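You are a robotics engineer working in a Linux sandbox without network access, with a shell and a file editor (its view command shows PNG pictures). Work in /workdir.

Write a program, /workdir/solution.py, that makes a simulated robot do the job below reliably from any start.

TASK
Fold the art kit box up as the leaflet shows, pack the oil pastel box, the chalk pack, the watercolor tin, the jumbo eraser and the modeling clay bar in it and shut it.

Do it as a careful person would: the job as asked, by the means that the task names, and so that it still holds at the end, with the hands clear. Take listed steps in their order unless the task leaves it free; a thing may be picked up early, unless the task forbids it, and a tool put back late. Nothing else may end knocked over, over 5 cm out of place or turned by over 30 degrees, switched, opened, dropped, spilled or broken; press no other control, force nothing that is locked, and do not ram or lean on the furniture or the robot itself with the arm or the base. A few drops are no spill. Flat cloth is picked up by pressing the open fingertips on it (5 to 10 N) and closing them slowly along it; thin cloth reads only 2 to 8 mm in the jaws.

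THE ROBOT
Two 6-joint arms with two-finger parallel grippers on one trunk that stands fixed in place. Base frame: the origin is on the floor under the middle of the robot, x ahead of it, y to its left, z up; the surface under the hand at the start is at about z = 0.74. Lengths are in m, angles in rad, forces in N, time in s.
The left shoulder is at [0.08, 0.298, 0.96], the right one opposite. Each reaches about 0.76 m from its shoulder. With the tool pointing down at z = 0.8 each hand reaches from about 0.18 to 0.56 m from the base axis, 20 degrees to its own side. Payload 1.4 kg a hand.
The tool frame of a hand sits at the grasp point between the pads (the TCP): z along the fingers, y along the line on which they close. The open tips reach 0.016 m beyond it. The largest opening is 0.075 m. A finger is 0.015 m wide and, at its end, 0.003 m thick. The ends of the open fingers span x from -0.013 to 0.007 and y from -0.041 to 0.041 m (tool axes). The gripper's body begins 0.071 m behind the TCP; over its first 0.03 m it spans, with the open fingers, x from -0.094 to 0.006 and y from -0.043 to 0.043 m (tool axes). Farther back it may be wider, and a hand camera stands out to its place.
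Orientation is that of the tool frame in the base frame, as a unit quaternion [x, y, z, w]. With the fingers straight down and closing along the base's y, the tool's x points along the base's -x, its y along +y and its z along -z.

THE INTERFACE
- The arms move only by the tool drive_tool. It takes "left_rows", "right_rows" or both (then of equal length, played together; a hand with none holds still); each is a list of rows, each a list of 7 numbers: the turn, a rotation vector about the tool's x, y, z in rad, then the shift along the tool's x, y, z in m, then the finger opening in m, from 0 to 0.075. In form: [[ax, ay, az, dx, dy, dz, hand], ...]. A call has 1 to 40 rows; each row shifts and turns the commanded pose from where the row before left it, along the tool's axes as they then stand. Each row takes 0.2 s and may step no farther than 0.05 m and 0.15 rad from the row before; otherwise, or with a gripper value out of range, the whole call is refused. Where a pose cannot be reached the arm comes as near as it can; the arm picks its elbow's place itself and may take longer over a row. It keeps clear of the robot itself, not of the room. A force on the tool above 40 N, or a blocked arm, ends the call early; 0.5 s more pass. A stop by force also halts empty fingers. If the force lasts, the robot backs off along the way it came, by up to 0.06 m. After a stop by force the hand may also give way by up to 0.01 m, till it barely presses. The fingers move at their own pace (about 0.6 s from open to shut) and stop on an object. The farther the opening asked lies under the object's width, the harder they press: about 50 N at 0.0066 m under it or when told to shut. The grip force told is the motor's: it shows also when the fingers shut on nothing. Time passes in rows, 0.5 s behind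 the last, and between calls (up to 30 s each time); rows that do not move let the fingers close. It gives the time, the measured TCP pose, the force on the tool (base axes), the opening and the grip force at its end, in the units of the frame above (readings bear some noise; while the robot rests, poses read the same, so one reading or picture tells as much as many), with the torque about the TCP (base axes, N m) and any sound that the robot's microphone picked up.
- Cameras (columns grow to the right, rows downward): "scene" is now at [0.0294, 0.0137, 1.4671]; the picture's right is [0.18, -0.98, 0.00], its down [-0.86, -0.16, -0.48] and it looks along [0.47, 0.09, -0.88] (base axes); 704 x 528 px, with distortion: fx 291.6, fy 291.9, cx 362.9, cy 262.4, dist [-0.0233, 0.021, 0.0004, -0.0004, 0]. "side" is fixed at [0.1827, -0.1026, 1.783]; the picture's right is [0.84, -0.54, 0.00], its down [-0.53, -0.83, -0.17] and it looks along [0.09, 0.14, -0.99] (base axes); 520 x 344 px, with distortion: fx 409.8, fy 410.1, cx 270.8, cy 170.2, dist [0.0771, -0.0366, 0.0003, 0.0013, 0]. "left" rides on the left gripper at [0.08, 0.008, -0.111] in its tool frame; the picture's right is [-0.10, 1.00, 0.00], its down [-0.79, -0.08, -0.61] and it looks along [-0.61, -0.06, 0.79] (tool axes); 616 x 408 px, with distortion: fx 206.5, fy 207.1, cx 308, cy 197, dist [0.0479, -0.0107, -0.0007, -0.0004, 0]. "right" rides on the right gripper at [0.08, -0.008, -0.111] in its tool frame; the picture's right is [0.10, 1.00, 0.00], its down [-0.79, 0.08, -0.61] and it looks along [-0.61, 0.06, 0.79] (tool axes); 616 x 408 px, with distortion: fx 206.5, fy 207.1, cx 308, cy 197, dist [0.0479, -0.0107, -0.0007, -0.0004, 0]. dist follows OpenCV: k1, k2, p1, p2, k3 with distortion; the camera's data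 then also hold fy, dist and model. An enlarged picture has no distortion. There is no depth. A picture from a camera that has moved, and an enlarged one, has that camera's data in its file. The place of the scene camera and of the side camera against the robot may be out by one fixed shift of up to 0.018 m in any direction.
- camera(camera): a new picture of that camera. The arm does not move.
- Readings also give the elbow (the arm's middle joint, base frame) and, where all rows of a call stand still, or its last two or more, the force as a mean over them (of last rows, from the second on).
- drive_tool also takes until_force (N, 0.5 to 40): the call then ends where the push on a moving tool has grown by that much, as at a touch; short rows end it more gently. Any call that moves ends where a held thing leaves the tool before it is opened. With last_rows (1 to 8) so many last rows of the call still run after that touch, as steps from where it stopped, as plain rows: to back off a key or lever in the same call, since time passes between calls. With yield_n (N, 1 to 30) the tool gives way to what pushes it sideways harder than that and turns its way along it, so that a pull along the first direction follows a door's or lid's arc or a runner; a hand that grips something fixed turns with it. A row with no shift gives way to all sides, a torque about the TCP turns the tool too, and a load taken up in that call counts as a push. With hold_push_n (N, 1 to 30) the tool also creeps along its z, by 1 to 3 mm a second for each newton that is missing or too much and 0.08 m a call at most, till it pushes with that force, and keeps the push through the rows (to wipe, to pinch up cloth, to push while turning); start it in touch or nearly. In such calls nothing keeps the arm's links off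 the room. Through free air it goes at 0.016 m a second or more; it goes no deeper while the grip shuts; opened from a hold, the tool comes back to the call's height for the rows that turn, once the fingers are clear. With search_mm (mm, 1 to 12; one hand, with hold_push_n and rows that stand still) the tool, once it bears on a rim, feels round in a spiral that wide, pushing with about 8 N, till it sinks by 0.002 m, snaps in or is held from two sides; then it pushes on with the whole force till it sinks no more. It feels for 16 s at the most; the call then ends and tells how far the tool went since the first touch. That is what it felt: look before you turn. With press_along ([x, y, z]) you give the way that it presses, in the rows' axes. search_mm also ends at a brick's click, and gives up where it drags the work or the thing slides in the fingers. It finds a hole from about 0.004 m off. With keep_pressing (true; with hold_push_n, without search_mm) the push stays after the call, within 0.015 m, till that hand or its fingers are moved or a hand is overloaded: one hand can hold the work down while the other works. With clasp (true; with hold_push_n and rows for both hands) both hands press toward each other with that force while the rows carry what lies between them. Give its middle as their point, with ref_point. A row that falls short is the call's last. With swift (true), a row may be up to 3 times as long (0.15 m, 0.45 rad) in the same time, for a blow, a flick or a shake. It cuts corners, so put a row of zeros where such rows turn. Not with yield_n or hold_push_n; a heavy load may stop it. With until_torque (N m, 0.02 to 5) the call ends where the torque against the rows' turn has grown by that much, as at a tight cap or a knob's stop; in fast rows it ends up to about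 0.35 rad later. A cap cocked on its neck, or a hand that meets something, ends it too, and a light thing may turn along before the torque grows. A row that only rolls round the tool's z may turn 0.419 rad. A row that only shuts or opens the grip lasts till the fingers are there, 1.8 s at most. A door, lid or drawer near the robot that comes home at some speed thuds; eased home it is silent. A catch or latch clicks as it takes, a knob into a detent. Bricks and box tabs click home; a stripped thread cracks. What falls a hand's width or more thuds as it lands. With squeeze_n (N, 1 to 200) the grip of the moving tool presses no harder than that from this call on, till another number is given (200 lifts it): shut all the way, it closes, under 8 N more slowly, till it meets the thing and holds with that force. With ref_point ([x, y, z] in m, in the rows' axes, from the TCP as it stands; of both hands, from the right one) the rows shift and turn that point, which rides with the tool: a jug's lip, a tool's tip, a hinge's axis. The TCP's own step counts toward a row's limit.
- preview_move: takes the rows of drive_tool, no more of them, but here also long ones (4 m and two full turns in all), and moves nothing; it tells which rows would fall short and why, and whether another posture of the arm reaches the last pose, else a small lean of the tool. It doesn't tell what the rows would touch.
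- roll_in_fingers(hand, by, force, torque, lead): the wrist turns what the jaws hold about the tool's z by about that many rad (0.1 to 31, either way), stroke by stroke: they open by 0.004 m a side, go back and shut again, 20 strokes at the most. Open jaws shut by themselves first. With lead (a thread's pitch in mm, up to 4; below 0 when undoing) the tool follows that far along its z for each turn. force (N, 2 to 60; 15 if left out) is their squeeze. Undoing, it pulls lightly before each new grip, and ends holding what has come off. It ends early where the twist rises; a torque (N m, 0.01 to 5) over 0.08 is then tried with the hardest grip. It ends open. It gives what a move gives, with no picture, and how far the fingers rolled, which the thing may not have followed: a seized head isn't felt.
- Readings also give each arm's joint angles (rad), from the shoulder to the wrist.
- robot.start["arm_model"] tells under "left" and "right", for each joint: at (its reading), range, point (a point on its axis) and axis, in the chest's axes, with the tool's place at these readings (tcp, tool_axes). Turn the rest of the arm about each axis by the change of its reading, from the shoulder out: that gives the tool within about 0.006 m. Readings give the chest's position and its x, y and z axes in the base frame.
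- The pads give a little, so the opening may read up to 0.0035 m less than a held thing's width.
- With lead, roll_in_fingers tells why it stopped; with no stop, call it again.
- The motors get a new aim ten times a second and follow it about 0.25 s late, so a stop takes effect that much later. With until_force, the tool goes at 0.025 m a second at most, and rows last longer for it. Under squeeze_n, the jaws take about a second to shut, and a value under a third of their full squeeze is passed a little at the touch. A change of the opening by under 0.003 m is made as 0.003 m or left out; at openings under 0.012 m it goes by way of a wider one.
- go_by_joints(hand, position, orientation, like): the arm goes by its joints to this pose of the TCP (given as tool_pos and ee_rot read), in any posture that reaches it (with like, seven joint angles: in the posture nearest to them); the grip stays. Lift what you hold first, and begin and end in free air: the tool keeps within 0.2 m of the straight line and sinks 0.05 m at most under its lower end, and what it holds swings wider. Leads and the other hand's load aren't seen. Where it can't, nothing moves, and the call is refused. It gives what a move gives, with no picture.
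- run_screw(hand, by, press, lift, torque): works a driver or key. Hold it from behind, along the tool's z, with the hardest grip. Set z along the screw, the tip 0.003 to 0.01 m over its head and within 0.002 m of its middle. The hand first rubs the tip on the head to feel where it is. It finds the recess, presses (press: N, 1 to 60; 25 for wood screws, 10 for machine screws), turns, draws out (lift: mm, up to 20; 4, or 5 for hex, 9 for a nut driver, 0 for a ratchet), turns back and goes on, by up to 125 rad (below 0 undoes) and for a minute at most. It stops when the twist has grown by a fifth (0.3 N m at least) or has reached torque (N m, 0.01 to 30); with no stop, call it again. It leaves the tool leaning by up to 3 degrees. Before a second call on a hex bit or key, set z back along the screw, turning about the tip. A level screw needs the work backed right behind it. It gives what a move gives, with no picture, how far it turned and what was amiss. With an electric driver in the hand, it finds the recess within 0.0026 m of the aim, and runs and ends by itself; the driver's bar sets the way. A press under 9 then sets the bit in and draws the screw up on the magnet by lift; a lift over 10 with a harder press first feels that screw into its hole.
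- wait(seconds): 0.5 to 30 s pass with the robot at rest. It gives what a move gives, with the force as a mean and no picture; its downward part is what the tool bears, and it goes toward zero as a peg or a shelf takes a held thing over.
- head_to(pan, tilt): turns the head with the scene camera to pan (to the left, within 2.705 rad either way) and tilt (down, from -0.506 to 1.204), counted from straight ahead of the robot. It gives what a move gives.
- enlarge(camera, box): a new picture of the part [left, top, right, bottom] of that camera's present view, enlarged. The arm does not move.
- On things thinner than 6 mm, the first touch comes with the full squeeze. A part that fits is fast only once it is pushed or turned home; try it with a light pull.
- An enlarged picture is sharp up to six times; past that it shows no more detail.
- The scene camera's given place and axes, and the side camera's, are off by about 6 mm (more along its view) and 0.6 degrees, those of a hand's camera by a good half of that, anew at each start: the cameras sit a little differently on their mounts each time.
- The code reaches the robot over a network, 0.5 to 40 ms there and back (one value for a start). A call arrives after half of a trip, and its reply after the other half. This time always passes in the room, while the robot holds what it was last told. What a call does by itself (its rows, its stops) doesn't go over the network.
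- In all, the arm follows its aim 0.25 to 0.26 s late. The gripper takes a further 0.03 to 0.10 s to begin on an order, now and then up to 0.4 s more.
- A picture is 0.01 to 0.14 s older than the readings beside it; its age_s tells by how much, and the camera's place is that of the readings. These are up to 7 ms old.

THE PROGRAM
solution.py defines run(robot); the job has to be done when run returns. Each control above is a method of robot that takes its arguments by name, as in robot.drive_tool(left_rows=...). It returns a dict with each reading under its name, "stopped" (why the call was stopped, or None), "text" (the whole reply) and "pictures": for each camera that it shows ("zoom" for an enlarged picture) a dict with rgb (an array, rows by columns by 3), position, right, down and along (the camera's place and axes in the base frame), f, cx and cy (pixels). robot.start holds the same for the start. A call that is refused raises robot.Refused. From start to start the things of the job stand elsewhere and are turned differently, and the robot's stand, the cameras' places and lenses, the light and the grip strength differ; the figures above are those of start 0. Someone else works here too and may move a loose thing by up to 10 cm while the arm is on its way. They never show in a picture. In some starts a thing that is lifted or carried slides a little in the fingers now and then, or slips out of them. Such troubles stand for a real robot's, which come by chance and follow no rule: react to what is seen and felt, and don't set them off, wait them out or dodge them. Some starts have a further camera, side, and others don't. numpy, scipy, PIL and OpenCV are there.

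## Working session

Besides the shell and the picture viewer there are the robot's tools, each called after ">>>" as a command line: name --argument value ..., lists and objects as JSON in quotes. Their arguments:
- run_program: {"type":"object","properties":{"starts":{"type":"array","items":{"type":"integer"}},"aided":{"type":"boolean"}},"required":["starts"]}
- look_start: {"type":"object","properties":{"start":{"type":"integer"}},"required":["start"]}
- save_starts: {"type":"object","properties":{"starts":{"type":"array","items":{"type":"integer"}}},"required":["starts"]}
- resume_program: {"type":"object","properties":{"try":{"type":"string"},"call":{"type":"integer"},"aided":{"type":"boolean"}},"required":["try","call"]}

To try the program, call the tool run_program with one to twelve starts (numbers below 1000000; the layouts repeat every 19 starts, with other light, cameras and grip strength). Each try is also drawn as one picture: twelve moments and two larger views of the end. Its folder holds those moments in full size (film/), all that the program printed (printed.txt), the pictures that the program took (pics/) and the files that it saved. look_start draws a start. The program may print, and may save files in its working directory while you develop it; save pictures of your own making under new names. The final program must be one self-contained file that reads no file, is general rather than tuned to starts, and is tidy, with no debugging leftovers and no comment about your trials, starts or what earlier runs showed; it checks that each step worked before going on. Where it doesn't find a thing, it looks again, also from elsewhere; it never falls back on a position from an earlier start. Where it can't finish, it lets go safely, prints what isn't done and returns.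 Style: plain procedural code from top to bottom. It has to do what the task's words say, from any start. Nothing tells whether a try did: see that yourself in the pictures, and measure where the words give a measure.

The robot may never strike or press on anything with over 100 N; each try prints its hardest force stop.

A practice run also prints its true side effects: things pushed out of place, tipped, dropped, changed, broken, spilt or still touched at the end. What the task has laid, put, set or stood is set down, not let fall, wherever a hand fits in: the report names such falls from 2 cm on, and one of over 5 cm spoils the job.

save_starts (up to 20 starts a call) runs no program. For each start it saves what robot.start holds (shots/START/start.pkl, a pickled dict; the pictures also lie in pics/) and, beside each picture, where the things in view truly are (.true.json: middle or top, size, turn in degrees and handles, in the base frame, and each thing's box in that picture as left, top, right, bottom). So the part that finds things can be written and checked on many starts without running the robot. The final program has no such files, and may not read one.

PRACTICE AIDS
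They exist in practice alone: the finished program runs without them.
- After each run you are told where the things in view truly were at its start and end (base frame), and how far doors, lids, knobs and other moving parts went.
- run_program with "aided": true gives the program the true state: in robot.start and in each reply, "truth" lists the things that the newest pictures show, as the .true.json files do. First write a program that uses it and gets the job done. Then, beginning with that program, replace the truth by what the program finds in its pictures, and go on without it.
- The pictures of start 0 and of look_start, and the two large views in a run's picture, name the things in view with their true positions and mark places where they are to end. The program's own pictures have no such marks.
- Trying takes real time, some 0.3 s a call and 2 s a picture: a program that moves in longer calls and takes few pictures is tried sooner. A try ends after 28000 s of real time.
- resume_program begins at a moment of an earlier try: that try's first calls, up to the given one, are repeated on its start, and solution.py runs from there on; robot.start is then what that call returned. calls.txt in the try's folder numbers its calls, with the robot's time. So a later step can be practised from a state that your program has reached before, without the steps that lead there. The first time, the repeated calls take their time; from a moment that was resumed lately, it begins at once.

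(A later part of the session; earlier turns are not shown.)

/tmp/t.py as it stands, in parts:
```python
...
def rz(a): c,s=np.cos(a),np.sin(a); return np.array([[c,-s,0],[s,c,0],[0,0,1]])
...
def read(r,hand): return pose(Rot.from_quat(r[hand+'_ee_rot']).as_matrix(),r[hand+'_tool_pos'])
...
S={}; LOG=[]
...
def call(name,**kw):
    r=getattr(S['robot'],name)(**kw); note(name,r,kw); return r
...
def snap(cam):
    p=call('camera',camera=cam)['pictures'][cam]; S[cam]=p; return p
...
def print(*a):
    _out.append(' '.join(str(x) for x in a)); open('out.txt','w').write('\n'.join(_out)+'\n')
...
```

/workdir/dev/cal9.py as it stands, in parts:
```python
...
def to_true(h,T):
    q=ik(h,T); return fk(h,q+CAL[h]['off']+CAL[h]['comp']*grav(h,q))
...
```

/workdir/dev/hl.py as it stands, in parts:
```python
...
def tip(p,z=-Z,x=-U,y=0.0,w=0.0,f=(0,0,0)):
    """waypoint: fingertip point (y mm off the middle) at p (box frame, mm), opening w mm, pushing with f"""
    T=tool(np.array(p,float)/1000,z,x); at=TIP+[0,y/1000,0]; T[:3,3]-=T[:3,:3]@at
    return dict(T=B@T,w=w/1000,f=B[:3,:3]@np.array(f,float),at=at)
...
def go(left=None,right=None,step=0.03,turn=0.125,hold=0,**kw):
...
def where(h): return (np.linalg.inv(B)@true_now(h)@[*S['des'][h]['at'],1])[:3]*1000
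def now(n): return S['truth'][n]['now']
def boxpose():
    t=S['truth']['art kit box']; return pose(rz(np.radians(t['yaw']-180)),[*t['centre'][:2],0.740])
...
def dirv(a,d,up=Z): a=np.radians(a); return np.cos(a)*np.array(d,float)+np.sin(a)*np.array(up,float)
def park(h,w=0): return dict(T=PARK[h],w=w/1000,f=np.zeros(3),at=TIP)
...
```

```bash
cd /workdir; ls dev; cat dev/lib.py dev/hl.py dev/cal9.py dev/e5.py
```

```text
armfit.py
build.sh
bundle.py
cal9.py
e1.py
e2.py
e3.py
e4.py
e5.py
e6.py
e7.py
fitcam.py
guard.npy
guard.py
guardfit.py
hl.py
kin.py
lib.py
mock.py
top.py
viz.py
import pickle, time
np.set_printoptions(precision=4,suppress=True,linewidth=200)
S={}; LOG=[]
HANDS=('left','right')
def begin(robot):
    S['robot']=robot; S['r']=robot.start; S['cmd']={h:read(robot.start,h) for h in HANDS}
    S['open']={h:min(0.075,robot.start[h+'_gripper_width']) for h in HANDS}; S['truth']={}; note('start',robot.start,{})
def note(name,r,kw):
    if 'left_tool_pos' in r: S['r']=r
    for t in r.get('truth') or []: S['truth'][t['name'].replace('art kit box ','')]=t
    LOG.append(dict(name=name,kw=kw,cmd={h:S['cmd'][h].copy() for h in HANDS},r={k:v for k,v in r.items() if k!='pictures'}))
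def save():
    pickle.dump(LOG,open('log.pkl','wb'))
def call(name,**kw):
    r=getattr(S['robot'],name)(**kw); note(name,r,kw); return r
def between(A,B,t):
    return pose(A[:3,:3]@Rot.from_rotvec(t*Rot.from_matrix(A[:3,:3].T@B[:3,:3]).as_rotvec()).as_matrix(),A[:3,3]+t*(B[:3,3]-A[:3,3]))
def gap(A,B): return np.linalg.norm(A[:3,3]-B[:3,3]), Rot.from_matrix(A[:3,:3].T@B[:3,:3]).magnitude()
def drive(left=None,right=None,step=0.03,turn=0.13,hold=0,**kw):
    """left/right: lists of (pose, opening)"""
    paths={h:p for h,p in (('left',left),('right',right)) if p is not None}
    n=max(len(p) for p in paths.values()); cur={h:(S['cmd'][h],S['open'][h]) for h in paths}; seq=[]
    for i in range(n):
        tgt={h:p[min(i,len(p)-1)] for h,p in paths.items()}
        k=max(1,max(int(np.ceil(max(gap(cur[h][0],tgt[h][0])[0]/step,gap(cur[h][0],tgt[h][0])[1]/turn))) for h in paths))
        for j in range(1,k+1): seq.append({h:(between(cur[h][0],tgt[h][0],j/k),tgt[h][1]) for h in paths})
        cur=tgt
    seq+= [seq[-1]]*hold
    for a in range(0,len(seq),40):
        rows={h:[] for h in paths}
        for s in seq[a:a+40]:
            for h in paths:
                D=np.linalg.inv(S['cmd'][h])@s[h][0]; S['open'][h]=float(np.clip(s[h][1],0,0.075))
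                rows[h].append([float(x) for x in [*Rot.from_matrix(D[:3,:3]).as_rotvec(),*D[:3,3],S['open'][h]]]); S['cmd'][h]=s[h][0]
        t=S['robot'].preview_move(**{h+'_rows':v for h,v in rows.items()})['text']
        if 'fall short' in t: print('PREVIEW',len(LOG),t[:300]); raise Abort()
        r=call('drive_tool',**{h+'_rows':v for h,v in rows.items()},**kw)
        odd=[l for l in r['text'].split('\n') if not any(l.startswith(x) for x in ('time','left_','right_','chest','head pan','left joints allow','right joints allow','stops so far'))]
        odd=[l for l in odd if l]
        if odd or r['stopped']: print('   !',r['stopped'],odd)
        if r['stopped'] or any('out of reach' in l for l in odd):
            for h in (HANDS if r['stopped'] and 'limit' in r['stopped'] else paths): S['cmd'][h]=read(r,h)
            break
    return r
def show(tag,hands=HANDS):
    r=S['r']
    for h in hands:
        M=read(r,h); C=S['cmd'][h]
        print(f"{len(LOG)-1} t={r['time']} {tag} {h[0]} p={M[:3,3]} err={np.round((M[:3,3]-C[:3,3])*1000,1)} rot={np.round(np.degrees(Rot.from_matrix(M[:3,:3]@C[:3,:3].T).as_rotvec()),1)} F={r[h+'_force']} w={r[h+'_gripper_width']}")
def project(p,P):
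    d=np.asarray(P,float)-p['position']
    z=d@p['along']; x=d@p['right']/z; y=d@p['down']/z
    if p.get('dist') is not None:
        k1,k2,p1,p2,k3=p['dist']; r2=x*x+y*y; s=1+k1*r2+k2*r2*r2+k3*r2**3
        x,y=x*s+2*p1*x*y+p2*(r2+2*x*x), y*s+p1*(r2+2*y*y)+2*p2*x*y
    return np.stack([p['cx']+p['f']*x,p['cy']+p.get('fy',p['f'])*y],-1)
def snap(cam):
    p=call('camera',camera=cam)['pictures'][cam]; S[cam]=p; return p
def zoom(cam,P,half):
    p=S.get(cam) or snap(cam); u,v=project(p,P); w=half*p['f']/((np.array(P)-p['position'])@p['along']); H,W=p['rgb'].shape[:2]; h=w*H/W
    u=np.clip(u,w,W-w); v=np.clip(v,h,H-h)
    return call('enlarge',camera=cam,box=[int(u-w),int(v-h),int(u+w),int(v+h)])['pictures']['zoom']
def angles(tag=''):
    r=S['r']; T={t['name'].replace('art kit box ',''):t for t in LOG[-1]['r'].get('truth') or []}
    b=T.get('art kit box',{})
    print(len(LOG)-1,tag,b.get('centre'),b.get('yaw'),b.get('tilt'),{''.join(w[0] for w in n.split()):t['now'] for n,t in T.items() if 'now' in t})
_out=[]
def print(*a):
    _out.append(' '.join(str(x) for x in a)); open('out.txt','w').write('\n'.join(_out)+'\n')
def boxframe():
    t=S['truth']['art kit box']; a=np.radians(t['yaw']-180)
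    return pose(rz(a),[t['centre'][0],t['centre'][1],0.740])
PARK={'left':tool([0.28,0.40,0.97],[0,0,-1],[-1,0,0]),'right':tool([0.27,-0.52,0.97],[0,0,-1],[-0.8,0.6,0])}

class Abort(Exception): pass
def run(robot):
    begin(robot)
    try: main()
    except Abort: pass
    save()
B=pose(rz(np.radians(-7.7)),[0.394,-0.123,0.740]); B0=B.copy()
TIP=np.array([0.001,0,0.016])
U,V,Z=np.eye(3)
LAG=np.radians([0.32,0.8,0.55,0.45,0.45,0.42]); KP=np.array([80,80,80,15,12,12.]); FLEX=np.radians([0.1,0.1,0.13,0.5,0.5,0.5])
def tip(p,z=-Z,x=-U,y=0.0,w=0.0,f=(0,0,0)):
    """waypoint: fingertip point (y mm off the middle) at p (box frame, mm), opening w mm, pushing with f"""
    T=tool(np.array(p,float)/1000,z,x); at=TIP+[0,y/1000,0]; T[:3,3]-=T[:3,:3]@at
    return dict(T=B@T,w=w/1000,f=B[:3,:3]@np.array(f,float),at=at)
def mix(a,b,t): return dict(T=between(a['T'],b['T'],t),**{k:a[k]+(b[k]-a[k])*t for k in ('w','f','at')})
def sync(h):
    S.setdefault('des',{})[h]=dict(T=to_true(h,S['cmd'][h]),w=S['open'][h],f=np.zeros(3),at=TIP); S.setdefault('slip',{})[h]=np.zeros(6)
def aim(h,p,q0):
    q=ik(h,p['T']); S['slip'][h]=np.clip(S['slip'][h]+(q-q0)/0.002,-1,1)
    pts,ax,M=chain(h,q); tq=np.cross(ax,(M@[*p['at'],1])[:3]-pts)@p['f']
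    return fk(h,q-CAL[h]['off']-CAL[h]['comp']*grav(h,q)+LAG*S['slip'][h]+tq*(1/KP+FLEX)),q
def go(left=None,right=None,step=0.03,turn=0.125,hold=0,**kw):
    paths={h:(p if isinstance(p,list) else [p]) for h,p in (('left',left),('right',right)) if p is not None}
    for h in paths:
        if h not in S.get('des',{}): sync(h)
    n=max(len(p) for p in paths.values()); seq={h:[] for h in paths}; cur={h:S['des'][h] for h in paths}
    for i in range(n):
        tgt={h:p[min(i,len(p)-1)] for h,p in paths.items()}
        k=max(1,max(int(np.ceil(max(gap(cur[h]['T'],tgt[h]['T'])[0]/step,gap(cur[h]['T'],tgt[h]['T'])[1]/turn,np.linalg.norm(cur[h]['f']-tgt[h]['f'])/4))) for h in paths))
        for h in paths: seq[h]+=[mix(cur[h],tgt[h],j/k) for j in range(1,k+1)]
        cur=tgt
    a={}
    for h in paths:
        q=ik(h,S['des'][h]['T']); a[h]=[]
        for p in seq[h]:
            if margin(h,p['T'])<0.02: print('   margin',len(LOG),h,ik(h,p['T']),(np.linalg.inv(B)@p['T'])[:3,3]); raise Abort()
            C,q=aim(h,p,q); a[h].append((C,p['w']))
        S['des'][h]=seq[h][-1]
    r=drive(**a,step=0.0495,turn=0.149,hold=hold,**kw)
    if r['stopped'] or 'out of reach' in r['text']:
        for h in HANDS: sync(h)
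    return r
def load(h):
    dq=ik(h,S['cmd'][h])-joints(S['r'],h)-LAG*S['slip'][h]; return dq*KP
def true_now(h):
    q=ik(h,read(S['r'],h)); return fk(h,q+CAL[h]['off']+CAL[h]['comp']*grav(h,q)-FLEX*load(h))
def where(h): return (np.linalg.inv(B)@true_now(h)@[*S['des'][h]['at'],1])[:3]*1000
def now(n): return S['truth'][n]['now']
def boxpose():
    t=S['truth']['art kit box']; return pose(rz(np.radians(t['yaw']-180)),[*t['centre'][:2],0.740])
def relocate():
    """box frame from the truth of the parts (more exact than the rounded yaw)"""
    ends={'right side':(-111.2,0),'left side':(111.2,0),'front wall':(0,91.6),'back wall':(0,-91.6)}
    T={t['name'].replace('art kit box ',''):t for t in LOG[-1]['r'].get('truth') or []}
    a=[np.arctan2(-T[n]['axis'][0],T[n]['axis'][1]) if n=='right side' else np.arctan2(T[n]['axis'][1],T[n]['axis'][0]) for n in ('right side','front wall') if n in T]
    P=boxpose(); a0=np.arctan2(P[1,0],P[0,0]); B[:]=pose(rz(np.mean([a0]+a)),P[:3,3])
def st(tag,hands=HANDS):
    r=S['r']; s=f"{len(LOG)-1} {tag}"
    for h in hands:
        d=S['des'][h]; c=(np.linalg.inv(B)@d['T']@[*d['at'],1])[:3]*1000
        s+=f" | {h[0]} {np.round(where(h),1)} e{np.round(where(h)-c)} F{np.round(B[:3,:3].T@r[h+'_force'])} w{r[h+'_gripper_width']*1000:.0f}"
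    T={t['name'].replace('art kit box ',''):t for t in LOG[-1]['r'].get('truth') or []}; b=T.get('art kit box')
    if b: s+=f" box {np.round((np.linalg.inv(B)@[*b['centre'],1])[:3]*1000)} {b['yaw']:.0f} {b['tilt']}"
    print(s.replace('.]',']').replace('. ',' '),' '.join(f"{''.join(w[0] for w in n.split())}={t['now']:.1f}" for n,t in T.items() if abs(t.get('now',0))>0.25))
def W(p): return (B@[*(np.array(p)/1000),1])[:3]
def dirv(a,d,up=Z): a=np.radians(a); return np.cos(a)*np.array(d,float)+np.sin(a)*np.array(up,float)
def park(h,w=0): return dict(T=PARK[h],w=w/1000,f=np.zeros(3),at=TIP)
def torque(th,length): return 1.7*length/1000*np.radians(th-0.65*max(th-18,0))
CAL={'right':dict(off=np.radians([0.84,-1.54,0.95,-2.16,1.28,0.8]),comp=np.radians([0,0.11,0.13,0.47,0,0]),he=pose(Rot.from_rotvec(np.radians([0.31,-0.28,0.02])).as_matrix(),[-0.00259,-0.00261,-0.0026])),
     'left':dict(off=np.radians([-0.6,-1.26,0.94,-1.12,-0.98,0.21]),comp=np.radians([0,0.09,0.08,0.59,0,0]),he=pose(Rot.from_rotvec(np.radians([-0.06,0.01,-0.03])).as_matrix(),[0.00118,0.00061,-0.00255]))}
def grav(h,q):
    pts,ax,T=chain(h,q)
    ms=[(1.24,(pts[1]+pts[2])/2,2),(0.85,(pts[2]+pts[3])/2,3),(0.46,(pts[3]+pts[4])/2,4),(0.35,pts[4],5),(0.65,(T@[-0.044,0,-0.09,1])[:3],6)]
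    return np.array([sum(m*np.cross(c-pts[j],[0,0,-9.81])@ax[j] for m,c,k in ms if j<k) for j in range(6)])
def to_true(h,T):
    q=ik(h,T); return fk(h,q+CAL[h]['off']+CAL[h]['comp']*grav(h,q))
def to_cmd(h,T):
    q=ik(h,T); return fk(h,q-CAL[h]['off']-CAL[h]['comp']*grav(h,q))
def main():
    call('head_to',pan=-0.2,tilt=1.15)
    L=lambda z,f=(0,0,0): tip([140,110,z],z=dirv(58,[0.7,-0.7,0],-Z),x=V,f=f)
    go(L(150),tip([100,-200,120],z=[0.1,0.1,-1],w=75)); snap('side'); snap('right')
    go(L(20),tip([138,-120,40],z=[0.1,0.1,-1],w=75)); snap('right')
    go(L(5),step=0.015); go(L(3,[1,-1,-14]),step=0.002); st('down')
    for lean,side,yaw,push,dz in [(8,5,0,5,3),(8,15,0,5,3),(8,25,0,5,3),(8,35,0,5,3),(4,5,0,5,3),(15,5,0,5,3),(25,5,0,5,3),(8,5,20,5,3),(8,5,-20,5,3),(8,25,20,5,3),(8,25,-20,5,3),(8,5,0,2.5,3),(8,5,0,8,3),(8,5,0,5,0),(8,5,0,5,-1.5)]:
        n=rz(np.radians(yaw))@-V; d0=dirv(side,-Z,rz(np.radians(yaw))@U); zz=dirv(lean,d0,-n); xx=np.cross(-dirv(lean,n,d0),zz)
        R=lambda p,f=(0,0,0): tip(p,z=zz,x=xx,y=-37.5,w=75,f=f)
        dv=(np.linalg.inv(B)@boxpose())[1,3]*1000; e=-148.2+dv; u=136
        go(right=R([u,e-9,25])); go(right=[R([u,e-9,10]),R([u,e-9,7])]); go(right=R([u,e-9,-3]),step=0.005); zt=where('right')[2]; F=S['r']['right_force'][2]
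        go(right=[R([u,e-8,zt]),R([u,e-1,zt-0.5],push*V),R([u,e-1,zt-dz],push*V)]); b=where('right'); snap('right')
        go(right=[R([u,e-1,zt],push*V),R([u,e,zt+11],push*V)]); n1=now('left back ear'); c=where('right')
        go(right=R([u,e-10,zt+11])); n2=now('left back ear')
        print((lean,side,yaw,push,dz),round(dv,1),'zt',round(zt,1),F,b.round(1),c.round(1),'ear',n1,n2)
```

>>> run_program --starts '[9]' --aided true

```text
start 9: the program ran to its end; ended at 104 s after 207 calls; force stops 0; side effects: art box left front ear is still touched; picture: runs/020_start9/film.png
truly, at the start (base frame, m): art kit box middle [0.394, -0.123, 0.741], turned 172.0 degrees; oil pastel box middle [0.494, 0.243, 0.754], turned -76.0 degrees; art kit box inside top [0.394, -0.125, 0.743], turned 172.0 degrees; chalk pack middle [0.416, 0.239, 0.755], turned -80.0 degrees; watercolor tin middle [0.347, 0.213, 0.753], turned -76.0 degrees; jumbo eraser middle [0.281, 0.212, 0.754], turned -80.0 degrees; modeling clay bar middle [0.227, 0.188, 0.755], turned -76.0 degrees; art kit box right side middle [0.257, -0.105, 0.741], turned to 0.0 degrees (shut 90.0, open 0.0); art kit box right front ear middle [0.273, 0.012, 0.741], turned to -0.0 degrees (shut 90.0, open 0.0); art kit box front wall middle [0.41, -0.006, 0.741], turned to -0.0 degrees (shut 90.0, open 0.0); art kit box wall top middle [0.414, 0.024, 0.741], turned to -0.0 degrees (shut 90.0, open 0.0); supplies mat middle [0.366, 0.223, 0.742], turned -78.0 degrees; art kit box right back ear middle [0.242, -0.221, 0.741], turned to 0.0 degrees (shut 90.0, open 0.0); art kit box inner wall middle [0.418, 0.053, 0.741], turned to -0.0 degrees (shut 90.0, open 0.0); art kit box back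 wall middle [0.378, -0.24, 0.741], turned to -0.0 degrees (shut 90.0, open 0.0); art kit box left front ear middle [0.546, -0.025, 0.741], turned to -0.0 degrees (shut 90.0, open 0.0)
truly, at the end (base frame, m): art kit box middle [0.396, -0.123, 0.742], turned 172.0 degrees; oil pastel box middle [0.494, 0.243, 0.754], turned -76.0 degrees; art kit box inside top [0.395, -0.125, 0.743], turned 172.0 degrees; chalk pack middle [0.416, 0.239, 0.755], turned -80.0 degrees; watercolor tin middle [0.347, 0.213, 0.753], turned -76.0 degrees; jumbo eraser middle [0.281, 0.212, 0.754], turned -80.0 degrees; modeling clay bar middle [0.227, 0.188, 0.755], turned -76.0 degrees; art kit box left front ear middle [0.548, -0.025, 0.741], turned to -0.0 degrees (shut 90.0, open 0.0); art kit box left back ear middle [0.517, -0.258, 0.742], turned to 0.1 degrees (shut 90.0, open 0.0); art kit box left lid wing middle [0.491, -0.373, 0.741], turned to 0.0 degrees (shut 90.0, open 0.0); art kit box left side middle [0.532, -0.141, 0.741], turned to -0.1 degrees (shut 90.0, open 0.0); art kit box back wall middle [0.38, -0.24, 0.742], turned to -0.1 degrees (shut 90.0, open 0.0); art kit box front wall middle [0.411, -0.006, 0.742], turned to 0.0 degrees (shut 90.0, open 0.0); art kit box wall top middle [0.415, 0.024, 0.742], turned to -0.0 degrees (shut 90.0, open 0.0); art kit box inner wall middle [0.419, 0.053, 0.742], turned to -0.0 degrees (shut 90.0, open 0.0); art kit box lid middle [0.365, -0.352, 0.742], turned to 0.1 degrees (shut 90.0, open 0.0)
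truly, parts that move: art kit box right side turns from 90 (shut) to 0 (open) degrees: 0 at the start, 0 to 0 on the way, 0 at the end; art kit box right front ear turns from 90 (shut) to 0 (open) degrees: -0 at the start, -0 to -0 on the way, -0 at the end; art kit box front wall turns from 90 (shut) to 0 (open) degrees: -0 at the start, -0 to -0 on the way, 0 at the end; art kit box wall top turns from 90 (shut) to 0 (open) degrees: -0 at the start, -0 to -0 on the way, -0 at the end; art kit box right back ear turns from 90 (shut) to 0 (open) degrees: 0 at the start, 0 to 0 on the way, 0 at the end; art kit box inner wall turns from 90 (shut) to 0 (open) degrees: -0 at the start, -0 to -0 on the way, -0 at the end; art kit box back wall turns from 90 (shut) to 0 (open) degrees: -0 at the start, -0.1 to -0 on the way, -0.1 at the end; art kit box left front ear turns from 90 (shut) to 0 (open) degrees: -0 at the start, -0.1 to -0 on the way, -0 at the end
```

```bash
cd /workdir; cut -c1-220 $(ls -dt runs/*|head -1)/out.txt
```

```text
8 down | l [142.2 105.6  10.7] e[ 2 -4  8] F[-3  2 19] w0 | r [ 136.2 -120    39.1] e[-2 -0 -1] F[-5 -2  1] w75 box [-0  0  2] 172 0 
(8, 5, 0, 5, 3) 0.0 zt -3.3 1.3 [ 136.1 -143.8   -3. ] [ 136.9 -143.2    4.7] ear 7.3 -0.0
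(8, 15, 0, 5, 3) 0.0 zt 1.0 4.1 [ 137.7 -119.2    2. ] [ 131.9 -119.1   10.1] ear -0.0 -0.0
(8, 25, 0, 5, 3) 0.0 zt -0.8 5.7 [ 139.2 -143.7   -0.6] [ 131.7 -124.1    7.3] ear 0.0 0.0
(8, 35, 0, 5, 3) 0.0 zt 1.0 5.6 [ 137.2 -144.3    0.3] [ 134.2 -122.6   11.8] ear 0.1 0.1
(4, 5, 0, 5, 3) 0.0 zt -3.0 1.8 [ 134.4 -143.5   -3.8] [ 134.9 -143.6    2.9] ear 6.1 0.2
(15, 5, 0, 5, 3) 0.1 zt -2.8 1.4 [ 135.4 -143.6   -2.9] [ 136.3 -143.1    5. ] ear 7.6 -0.0
(25, 5, 0, 5, 3) 0.1 zt -1.9 3.4 [ 133.5 -143.2   -2.2] [ 128.7 -121.4    6.8] ear 1.3 1.3
(8, 5, 20, 5, 3) 0.1 zt -0.5 3.4 [ 135.8 -119.6   -0. ] [ 131.9 -118.6    6.2] ear -0.0 -0.0
(8, 5, -20, 5, 3) 0.1 zt -3.2 1.3 [ 134.8 -145.4   -3.2] [ 135.6 -145.2    5.1] ear 7.7 -0.0
(8, 25, 20, 5, 3) 0.1 zt -0.8 4.7 [ 131.9 -144.1   -0.6] [ 132.8 -128.6   10. ] ear 0.4 0.4
(8, 25, -20, 5, 3) 0.1 zt -0.8 3.8 [ 132.7 -146.1   -1. ] [ 134.3 -145.2    8.8] ear 8.8 -0.0
(8, 5, 0, 2.5, 3) 0.1 zt -2.7 2.1 [ 135.4 -143.1   -3.6] [ 133.5 -135.2    3.8] ear 1.0 1.0
(8, 5, 0, 8, 3) 0.1 zt -0.5 2.3 [132.3 -97.8  -0.2] [131. -97.   8.] ear -0.0 -0.0
(8, 5, 0, 5, 0) 0.1 zt -2.6 2.1 [ 132.9 -143.7   -2.6] [ 131.2 -118.3    6.5] ear -0.0 -0.0
(8, 5, 0, 5, -1.5) 0.3 zt -2.8 1.7 [ 134.1 -143.5   -1. ] [ 134.4 -143.4    3.7] ear 6.5 0.1
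```

```bash
cd /workdir; cat dev/e7.py dev/kin.py dev/guard.py dev/mock.py dev/build.sh dev/viz.py; ls runs
```

```text
WO=75
def pad(h,p,n,f=(0,0,0),lean=6,side=25,w=WO):
    """pad of the outer finger (outward normal n) at p"""
    own=V if h=='left' else -V
    z=dirv(lean,dirv(side,-Z,-own),-n); x=np.cross(z,dirv(lean,n,dirv(side,-Z,-own))); x*=np.sign(x@own)
    y=np.sign(np.cross(z,x)@n)*w/2
    return tip(p,z=z,x=x,y=y,w=w,f=f)
def main():
    call('head_to',pan=-0.2,tilt=1.15)
    go(park('left',WO),park('right',WO)); snap('side'); snap('scene')
    N={'left':-U,'right':U}; v=-10; L=52.6
    def both(fn): return {h:fn(h,N[h]) for h in HANDS}
    at=lambda n,d,z: n*(111.2+d)+v*V+z*Z
    go(**both(lambda h,n:[pad(h,at(n,20,120)+(V*100 if h=='left' else -V*50),n),pad(h,at(n,30,80),n),pad(h,at(n,L+7,20),n)]))
    go(**both(lambda h,n:pad(h,at(n,L+7,4),n))); st('over')
    go(**both(lambda h,n:pad(h,at(n,L+6,0),n,f=-1.5*Z)),step=0.002); st('down')
    go(**both(lambda h,n:pad(h,at(n,L,0),n,f=-1.5*Z-7*n))); st('push'); snap('left'); snap('right')
    def edge(h,n,th):
        a=np.radians(th); F=max(torque(th,176)/(L/1000*np.sin(a))+1.5,5)
        return pad(h,at(n,L*np.cos(a)+1.5*np.sin(a),L*np.sin(a)-max(0,th-55)*0.3),n,f=-F*n,w=np.interp(th,[40,90],[75,35]))
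    def face(h,n,th,r=43):
        a=np.radians(th); d=np.array([r*np.cos(a)+2*np.sin(a),1.5+r*np.sin(a)-2*np.cos(a)]); F=torque(th,176)/(r/1000)
        return pad(h,at(n,*d),n,f=F*(-np.sin(a)*n+np.cos(a)*Z),w=35)
    go(**both(lambda h,n:[edge(h,n,t) for t in (20,35)])); st('35'); snap('left'); snap('right')
    go(**both(lambda h,n:[edge(h,n,t) for t in (50,60)])); st('60')
    go(**both(lambda h,n:[edge(h,n,t) for t in (70,80,90)])); st('90'); snap('left'); snap('right')
    go(**both(lambda h,n:[face(h,n,t) for t in (100,110,120)])); st('120')
    go(**both(lambda h,n:[face(h,n,t) for t in (130,140,150)])); st('150'); snap('left'); snap('right')
    go(**both(lambda h,n:[dict(face(h,n,t),f=face(h,n,t)['f']*(t-85)/65) for t in (135,120,105,90)]+[pad(h,at(n,15,45),n,w=45)])); st('back')
    go(**both(lambda h,n:pad(h,at(n,15,100),n,w=45))); st('up'); snap('left'); snap('right')
    go(park('left',WO),park('right',WO)); snap('side'); snap('scene'); st('end')
import numpy as np
from scipy.spatial.transform import Rotation as Rot
SIGN={'right':np.array([1,1,1,1,1,1.]),'left':np.array([-1,1,1,1,-1,-1.])}
BASE={'right':np.array([0.06,-0.3,0.96]),'left':np.array([0.06,0.3,0.96])}
LO=np.array([-2.583,-1.536,0.035,-1.536,0.035,-2.059]); HI=np.array([3.019,2.059,3.054,1.536,3.107,2.059])
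def rx(a): c,s=np.cos(a),np.sin(a); return np.array([[1,0,0],[0,c,-s],[0,s,c]])
def ry(a): c,s=np.cos(a),np.sin(a); return np.array([[c,0,s],[0,1,0],[-s,0,c]])
def rz(a): c,s=np.cos(a),np.sin(a); return np.array([[c,-s,0],[s,c,0],[0,0,1]])
def pose(R,p):
    T=np.eye(4); T[:3,:3]=R; T[:3,3]=p; return T
def chain(hand,q):
    """joint points, joint axes, tool pose"""
    s=SIGN[hand]
    R1=rz(s[0]*q[0]); sh=BASE[hand]+R1@[0.02,0,0]
    R2=R1@ry(q[1]); el=sh+R2@[0,0,0.264]
    R3=R2@ry(q[2]); wr=el+R3@[-0.06,0,0.245]
    R4=R3@ry(q[3]); w=wr+R4@[0,0,0.074]
    R5=R4@rx(s[4]*(q[4]-np.pi/2)); R6=R5@rz(s[5]*q[5])
    tcp=w+R6@[0.044,0,0.1663]
    pts=np.array([BASE[hand],sh,el,wr,w,w]); ax=np.array([[0,0,s[0]],R1[:,1],R1[:,1],R1[:,1],s[4]*R4[:,0],s[5]*R5[:,2]])
    return pts,ax,pose(R6,tcp)
def fk(hand,q): return chain(hand,q)[2]
def ik(hand,T):
    s=SIGN[hand]; R=T[:3,:3]; w=T[:3,3]-R@[0.044,0,0.1663]-BASE[hand]
    a1=np.arctan2(w[1],w[0]); M=rz(-a1)@R
    a5=-np.arcsin(np.clip(M[1,2],-1,1)); pit=np.arctan2(M[0,2],M[2,2])%(2*np.pi); a6=np.arctan2(M[1,0],M[1,1])
    r=np.hypot(w[0],w[1])-0.02-0.074*np.sin(pit); z=w[2]-0.074*np.cos(pit)
    L1=0.264; L2=np.hypot(0.245,0.06); off=np.arctan2(0.06,0.245)
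    c=(r*r+z*z-L1*L1-L2*L2)/(2*L1*L2)
    if abs(c)>1: return None
    b=np.arccos(c); q2=np.arctan2(r,z)-np.arctan2(L2*np.sin(b),L1+L2*np.cos(b)); q3=b+off
    return np.array([s[0]*a1,q2,q3,pit-q2-q3,s[4]*a5+np.pi/2,s[5]*a6])
def margin(hand,T):
    q=ik(hand,T)
    if q is None: return -1.
    return min((q-LO).min(),(HI-q).min(),q[2]-0.24-0.15)
def joints(r,hand): return np.delete(np.array(r[hand+'_joint angles']),2)
def read(r,hand): return pose(Rot.from_quat(r[hand+'_ee_rot']).as_matrix(),r[hand+'_tool_pos'])
def tool(p,z,x):
    z=np.array(z,float); z/=np.linalg.norm(z); x=np.array(x,float); x=x-z*(x@z); x/=np.linalg.norm(x)
    return pose(np.column_stack([x,np.cross(z,x),z]),p)
BALLS=np.array([(0,4,4,14,4,2),(0,3,2,-15,6,2),(0,6,6,-35,10,2),(0,-39,9,-27,9,2),(0,-92,22,-53,7,2),(0,4,26,-63,6,2),(0,-89,58,-63,10,1),(0,7,59,-54,9,1),
 (0,-44,0,-105,32,0),(0,-45,0,-153,36,0),(0,88,4,-120,20,1),(0,35,0,-112,10,0),(1,-3,3,15,50,1),(1,13,0,64,29,0),(1,-71,0,78,35,0),(1,-67,0,51,36,0),(2,-58,0,206,47,0),(2,-60,0,150,35,0),(2,-60,0,100,35,0)],float)
def balls(h,T,w):
    q=ik(h,T); pts,ax,_=chain(h,q); R3=rz(SIGN[h][0]*q[0])@ry(q[1]+q[2])
    F=np.array([T,pose(R3@ry(q[3]),pts[3]),pose(R3,pts[2])])
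    P=np.r_[BALLS,BALLS[BALLS[:,5]>0]]; c=P[:,1:4]/1000; c[:,1]+=(P[:,5]==2)*w/2; c[len(BALLS):,1]*=-1
    G=F[P[:,0].astype(int)]
    return np.einsum('kij,kj->ki',G[:,:3,:3],c)+G[:,:3,3],P[:,4]/1000
def body_gap(h,T,w):
    c,r=balls(h,T,w); dx=c[:,0]-0.160; dz=c[:,2]-0.869
    return (np.where((dx>0)&(dz>0),np.hypot(dx,dz),np.maximum(dx,dz))-r).min()
def arm_gap(TL,wl,TR,wr):
    a,ra=balls('left',TL,wl); b,rb=balls('right',TR,wr)
    return (np.linalg.norm(a[:,None]-b[None],axis=2)-ra[:,None]-rb[None]).min()+0.008
"""dry run: perfect tracking, reports joint-limit trouble"""
import sys, pickle, runpy, os, json, glob; sys.path.insert(0,'/workdir/dev')
from kin import *
class Refused(Exception): pass
class Mock:
    Refused=Refused
    def __init__(s,start):
        s.start=start; s.r={k:v for k,v in start.items() if k!='pictures'}; s.T={h:read(start,h) for h in SIGN}; s.n=0; s.t=0
    def reply(s,**k):
        s.n+=1; r=dict(s.r); r['time']=round(s.t,1); r['text']=''; r['stopped']=None; r['pictures']={}
        for h in SIGN:
            r[h+'_tool_pos']=list(s.T[h][:3,3]); r[h+'_ee_rot']=list(Rot.from_matrix(s.T[h][:3,:3]).as_quat()); q=ik(h,s.T[h])
            if q is not None: r[h+'_joint angles']=list(np.insert(q,2,0))
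        r.update(k); return r
    def drive_tool(s,left_rows=None,right_rows=None,**k):
        for h,rows in (('left',left_rows),('right',right_rows)):
            bad=None
            for a in rows or []:
                s.T[h]=s.T[h]@pose(Rot.from_rotvec(a[:3]).as_matrix(),a[3:6]); s.r[h+'_gripper_width']=a[6]
                if margin(h,s.T[h])<0.005: bad=(ik(h,s.T[h]),s.T[h][:3,3])
            if bad is not None: sys.stdout.write(f'LIMIT call {s.n+1} {h} {bad}\n')
        s.t+=0.2*len(left_rows or right_rows)+0.5
        return s.reply()
    def go_by_joints(s,hand,position,orientation,**k):
        s.T[hand]=pose(Rot.from_quat(orientation).as_matrix(),position); return s.reply()
    def camera(s,camera): return s.reply(pictures={camera:s.start['pictures'][camera]})
    def enlarge(s,camera,box): return s.reply(pictures={'zoom':s.start['pictures'][camera]})
    def preview_move(s,**k): return {'text':''}
    def head_to(s,**k): return s.reply()
    def wait(s,**k): return s.reply()
if __name__=='__main__':
    st=pickle.load(open(f'/workdir/shots/{sys.argv[1]}/start.pkl','rb'))
    st['truth']=[t for f in glob.glob(f'/workdir/shots/*/pics/*.true.json')+glob.glob(f'/workdir/shots/{sys.argv[1]}/pics/*.true.json') for t in json.load(open(f))['things']]
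    if len(sys.argv)>3:
        log=pickle.load(open(sys.argv[2]+'/log.pkl','rb')); st.update([e for e in log[:int(sys.argv[3])+1] if 'left_tool_pos' in e['r']][-1]['r'])
    os.makedirs('/tmp/mock',exist_ok=True); os.chdir('/tmp/mock'); m=Mock(st)
    runpy.run_path('/workdir/solution.py')['run'](m); print('mock ok',m.n,'calls',round(m.t),'s'); os.system('grep margin out.txt | head')
#!/bin/bash
cd /workdir; cat dev/kin.py dev/lib.py "$@" > solution.py; python3 -m py_compile solution.py
import json, numpy as np, cv2, pickle, glob
from PIL import Image
def load(path):
    p=json.load(open(path.replace('.png','.json')))
    for k in ['position','right','down','along']: p[k]=np.array(p[k],float)
    p['rgb']=np.array(Image.open(path).convert('RGB'))
    return p
def project(p,P):
    d=np.asarray(P,float)-p['position']
    z=d@p['along']; x=d@p['right']/z; y=d@p['down']/z
    if 'dist' in p:
        k1,k2,p1,p2,k3=p['dist']; r2=x*x+y*y; s=1+k1*r2+k2*r2*r2+k3*r2**3
        x,y=x*s+2*p1*x*y+p2*(r2+2*x*x), y*s+p1*(r2+2*y*y)+2*p2*x*y
    return np.stack([p['cx']+p['f']*x,p['cy']+p.get('fy',p['f'])*y],-1)
def montage(paths,out,cols=3,w=None,labels=None):
    ims=[Image.open(q).convert('RGB') if isinstance(q,str) else Image.fromarray(q) for q in paths]
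    if w: ims=[im.resize((w,int(im.height*w/im.width)),Image.LANCZOS) for im in ims]
    W=max(i.width for i in ims); H=max(i.height for i in ims)
    M=Image.new('RGB',(W*cols,H*((len(ims)+cols-1)//cols)))
    from PIL import ImageDraw
    for j,im in enumerate(ims):
        d=ImageDraw.Draw(im); t=labels[j] if labels else (paths[j].split('/')[-1] if isinstance(paths[j],str) else '')
        d.rectangle([0,0,7*len(t),12],fill='black'); d.text((2,0),t,fill='yellow')
        M.paste(im,((j%cols)*W,(j//cols)*H))
    M.save(out)
002_start9
003_start9
004_start2
004_start7
004_start9
005_start9
006_start9
007_start9
008_start9
009_start9
010_start9
011_start9
012_start9
013_start9
014_start9
015_start9
016_start9
017_start9
018_start9
019_start9
020_start9
```

View /workdir/runs/020_start9/film.png

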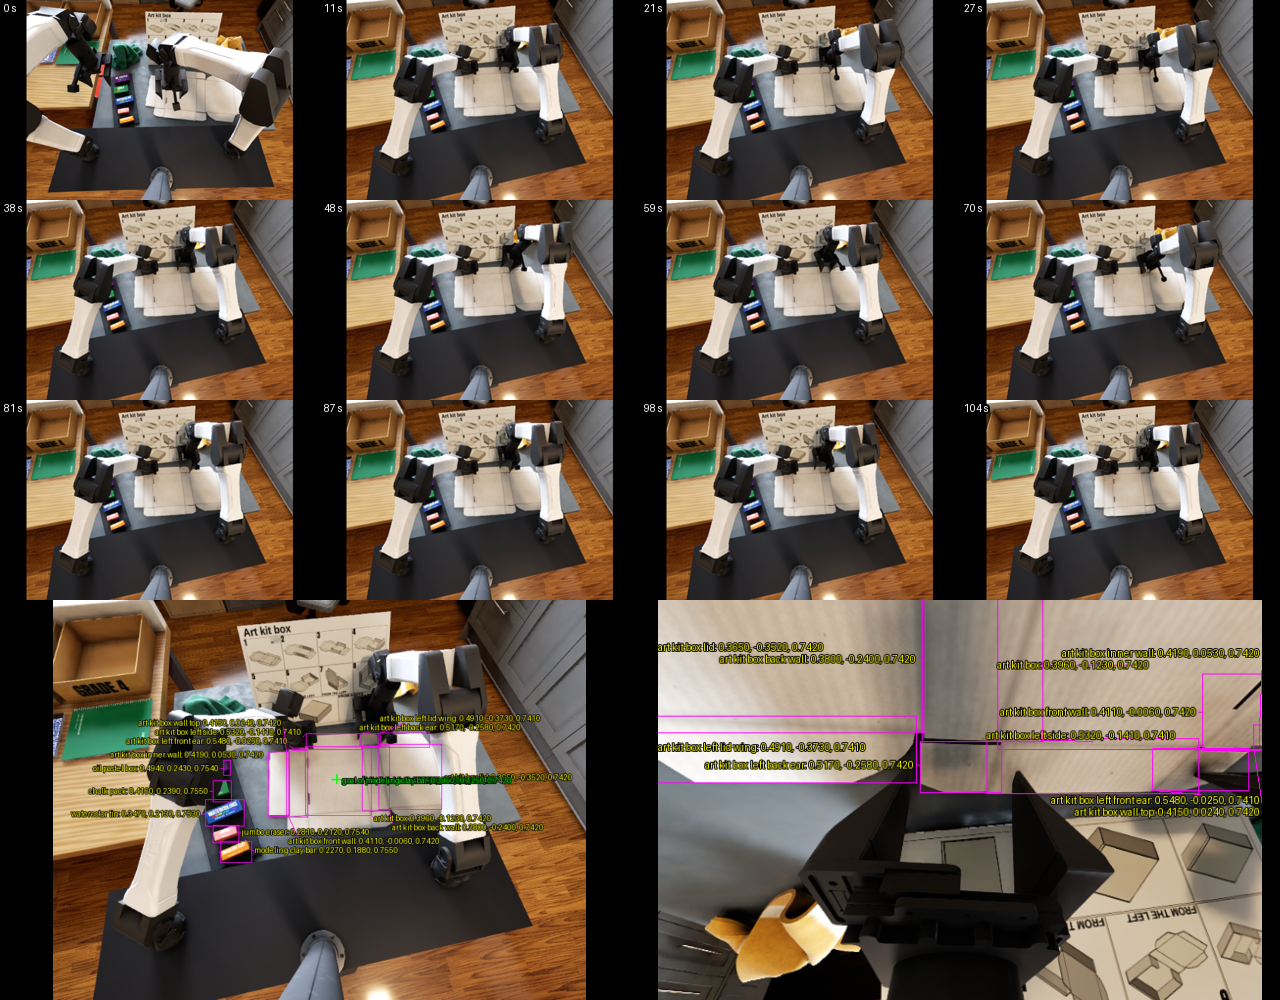

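```bash
cd /workdir; cat > dev/e8.py <<'EOF'
def pad(h,p,n,f=(0,0,0),lean=6,side=5,yaw=0,w=75):
    """pad of the outer finger (outward normal n) at p"""
    own=V if h=='left' else -V
    t=rz(np.radians(yaw)); n=t@n; own=t@own
    z=dirv(lean,dirv(side,-Z,-own),-n); x=np.cross(z,dirv(lean,n,dirv(side,-Z,-own))); x*=np.sign(x@own)
    y=np.sign(np.cross(z,x)@n)*w/2
    return tip(p,z=z,x=x,y=y,w=w,f=f)
def raw(h): return (np.linalg.inv(B)@to_true(h,read(S['r'],h))@[*S['des'][h]['at'],1])[:3]*1000
def main():
    call('head_to',pan=-0.2,tilt=1.15)
    go(park('left',0),park('right',75)); snap('side')
    L=lambda z,f=(0,0,0): tip([-40,-10,z],z=dirv(70,[0.2,-1,0],-Z),x=V,f=f)
    go(L(150),pad('right',[160,-60,120],U))
    go(L(20),pad('right',[175,-10,40],U)); snap('right')
    for z in (10,6,3,0,-3,-6,-10,-15,-20):
        go(L(z),step=0.002); print('L',z,raw('left').round(1),where('left').round(1),S['r']['left_force'])
    for z in (10,5,2,0,-2,-4,-7,-10,-14):
        go(right=pad('right',[175,-10,z],U),step=0.002); print('R',z,raw('right').round(1),where('right').round(1),S['r']['right_force'])
    go(right=pad('right',[175,-10,15],U))
    for lean,side,yaw,push,down,rate in [(6,5,0,5,4,.03),(6,5,0,5,4,.03),(6,5,0,3.5,4,.03),(6,5,0,7,4,.03),(2,5,0,5,4,.03),(12,5,0,5,4,.03),(-3,5,0,5,4,.03),(6,5,15,5,4,.03),(6,5,-15,5,4,.03),(6,15,15,5,4,.03),(6,15,-15,5,4,.03),(6,0,0,5,4,.03),(6,-8,15,5,4,.03),(6,-8,-15,5,4,.03),(6,5,0,5,4,.003),(6,5,0,5,7,.03)]:
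        R=lambda p,f=(0,0,0): pad('right',p,U,f=f,lean=lean,side=side,yaw=yaw,w=75 if lean>0 else 75)
        du=(np.linalg.inv(B)@boxpose())[0,3]*1000; e=163.8+du; v=-10
        go(right=[R([e+9,v,15]),R([e+9,v,3]),R([e+9,v,0],-down*Z)]); a=raw('right')
        go(right=[R([e+3,v,0],-down*Z),R([e,v,0],-down*Z-push*U)]); b=raw('right'); F=S['r']['right_force']
        go(right=[R([e,v,0],-push*U),R([e,v,12],-push*U+Z)],step=rate); n1=now('left side'); c=raw('right')
        go(right=R([e+10,v,12])); n2=now('left side')
        print((lean,side,yaw,push,down,rate),round(du,1),a.round(1),b.round(1),F,c.round(1),'side',n1,n2)
EOF
dev/build.sh dev/guard.py dev/cal9.py dev/hl.py dev/e8.py; python3 dev/mock.py 9
```

```text
   margin 46 right None [ 0.1394 -0.011   0.0384]
mock ok 45 calls 51 s
```

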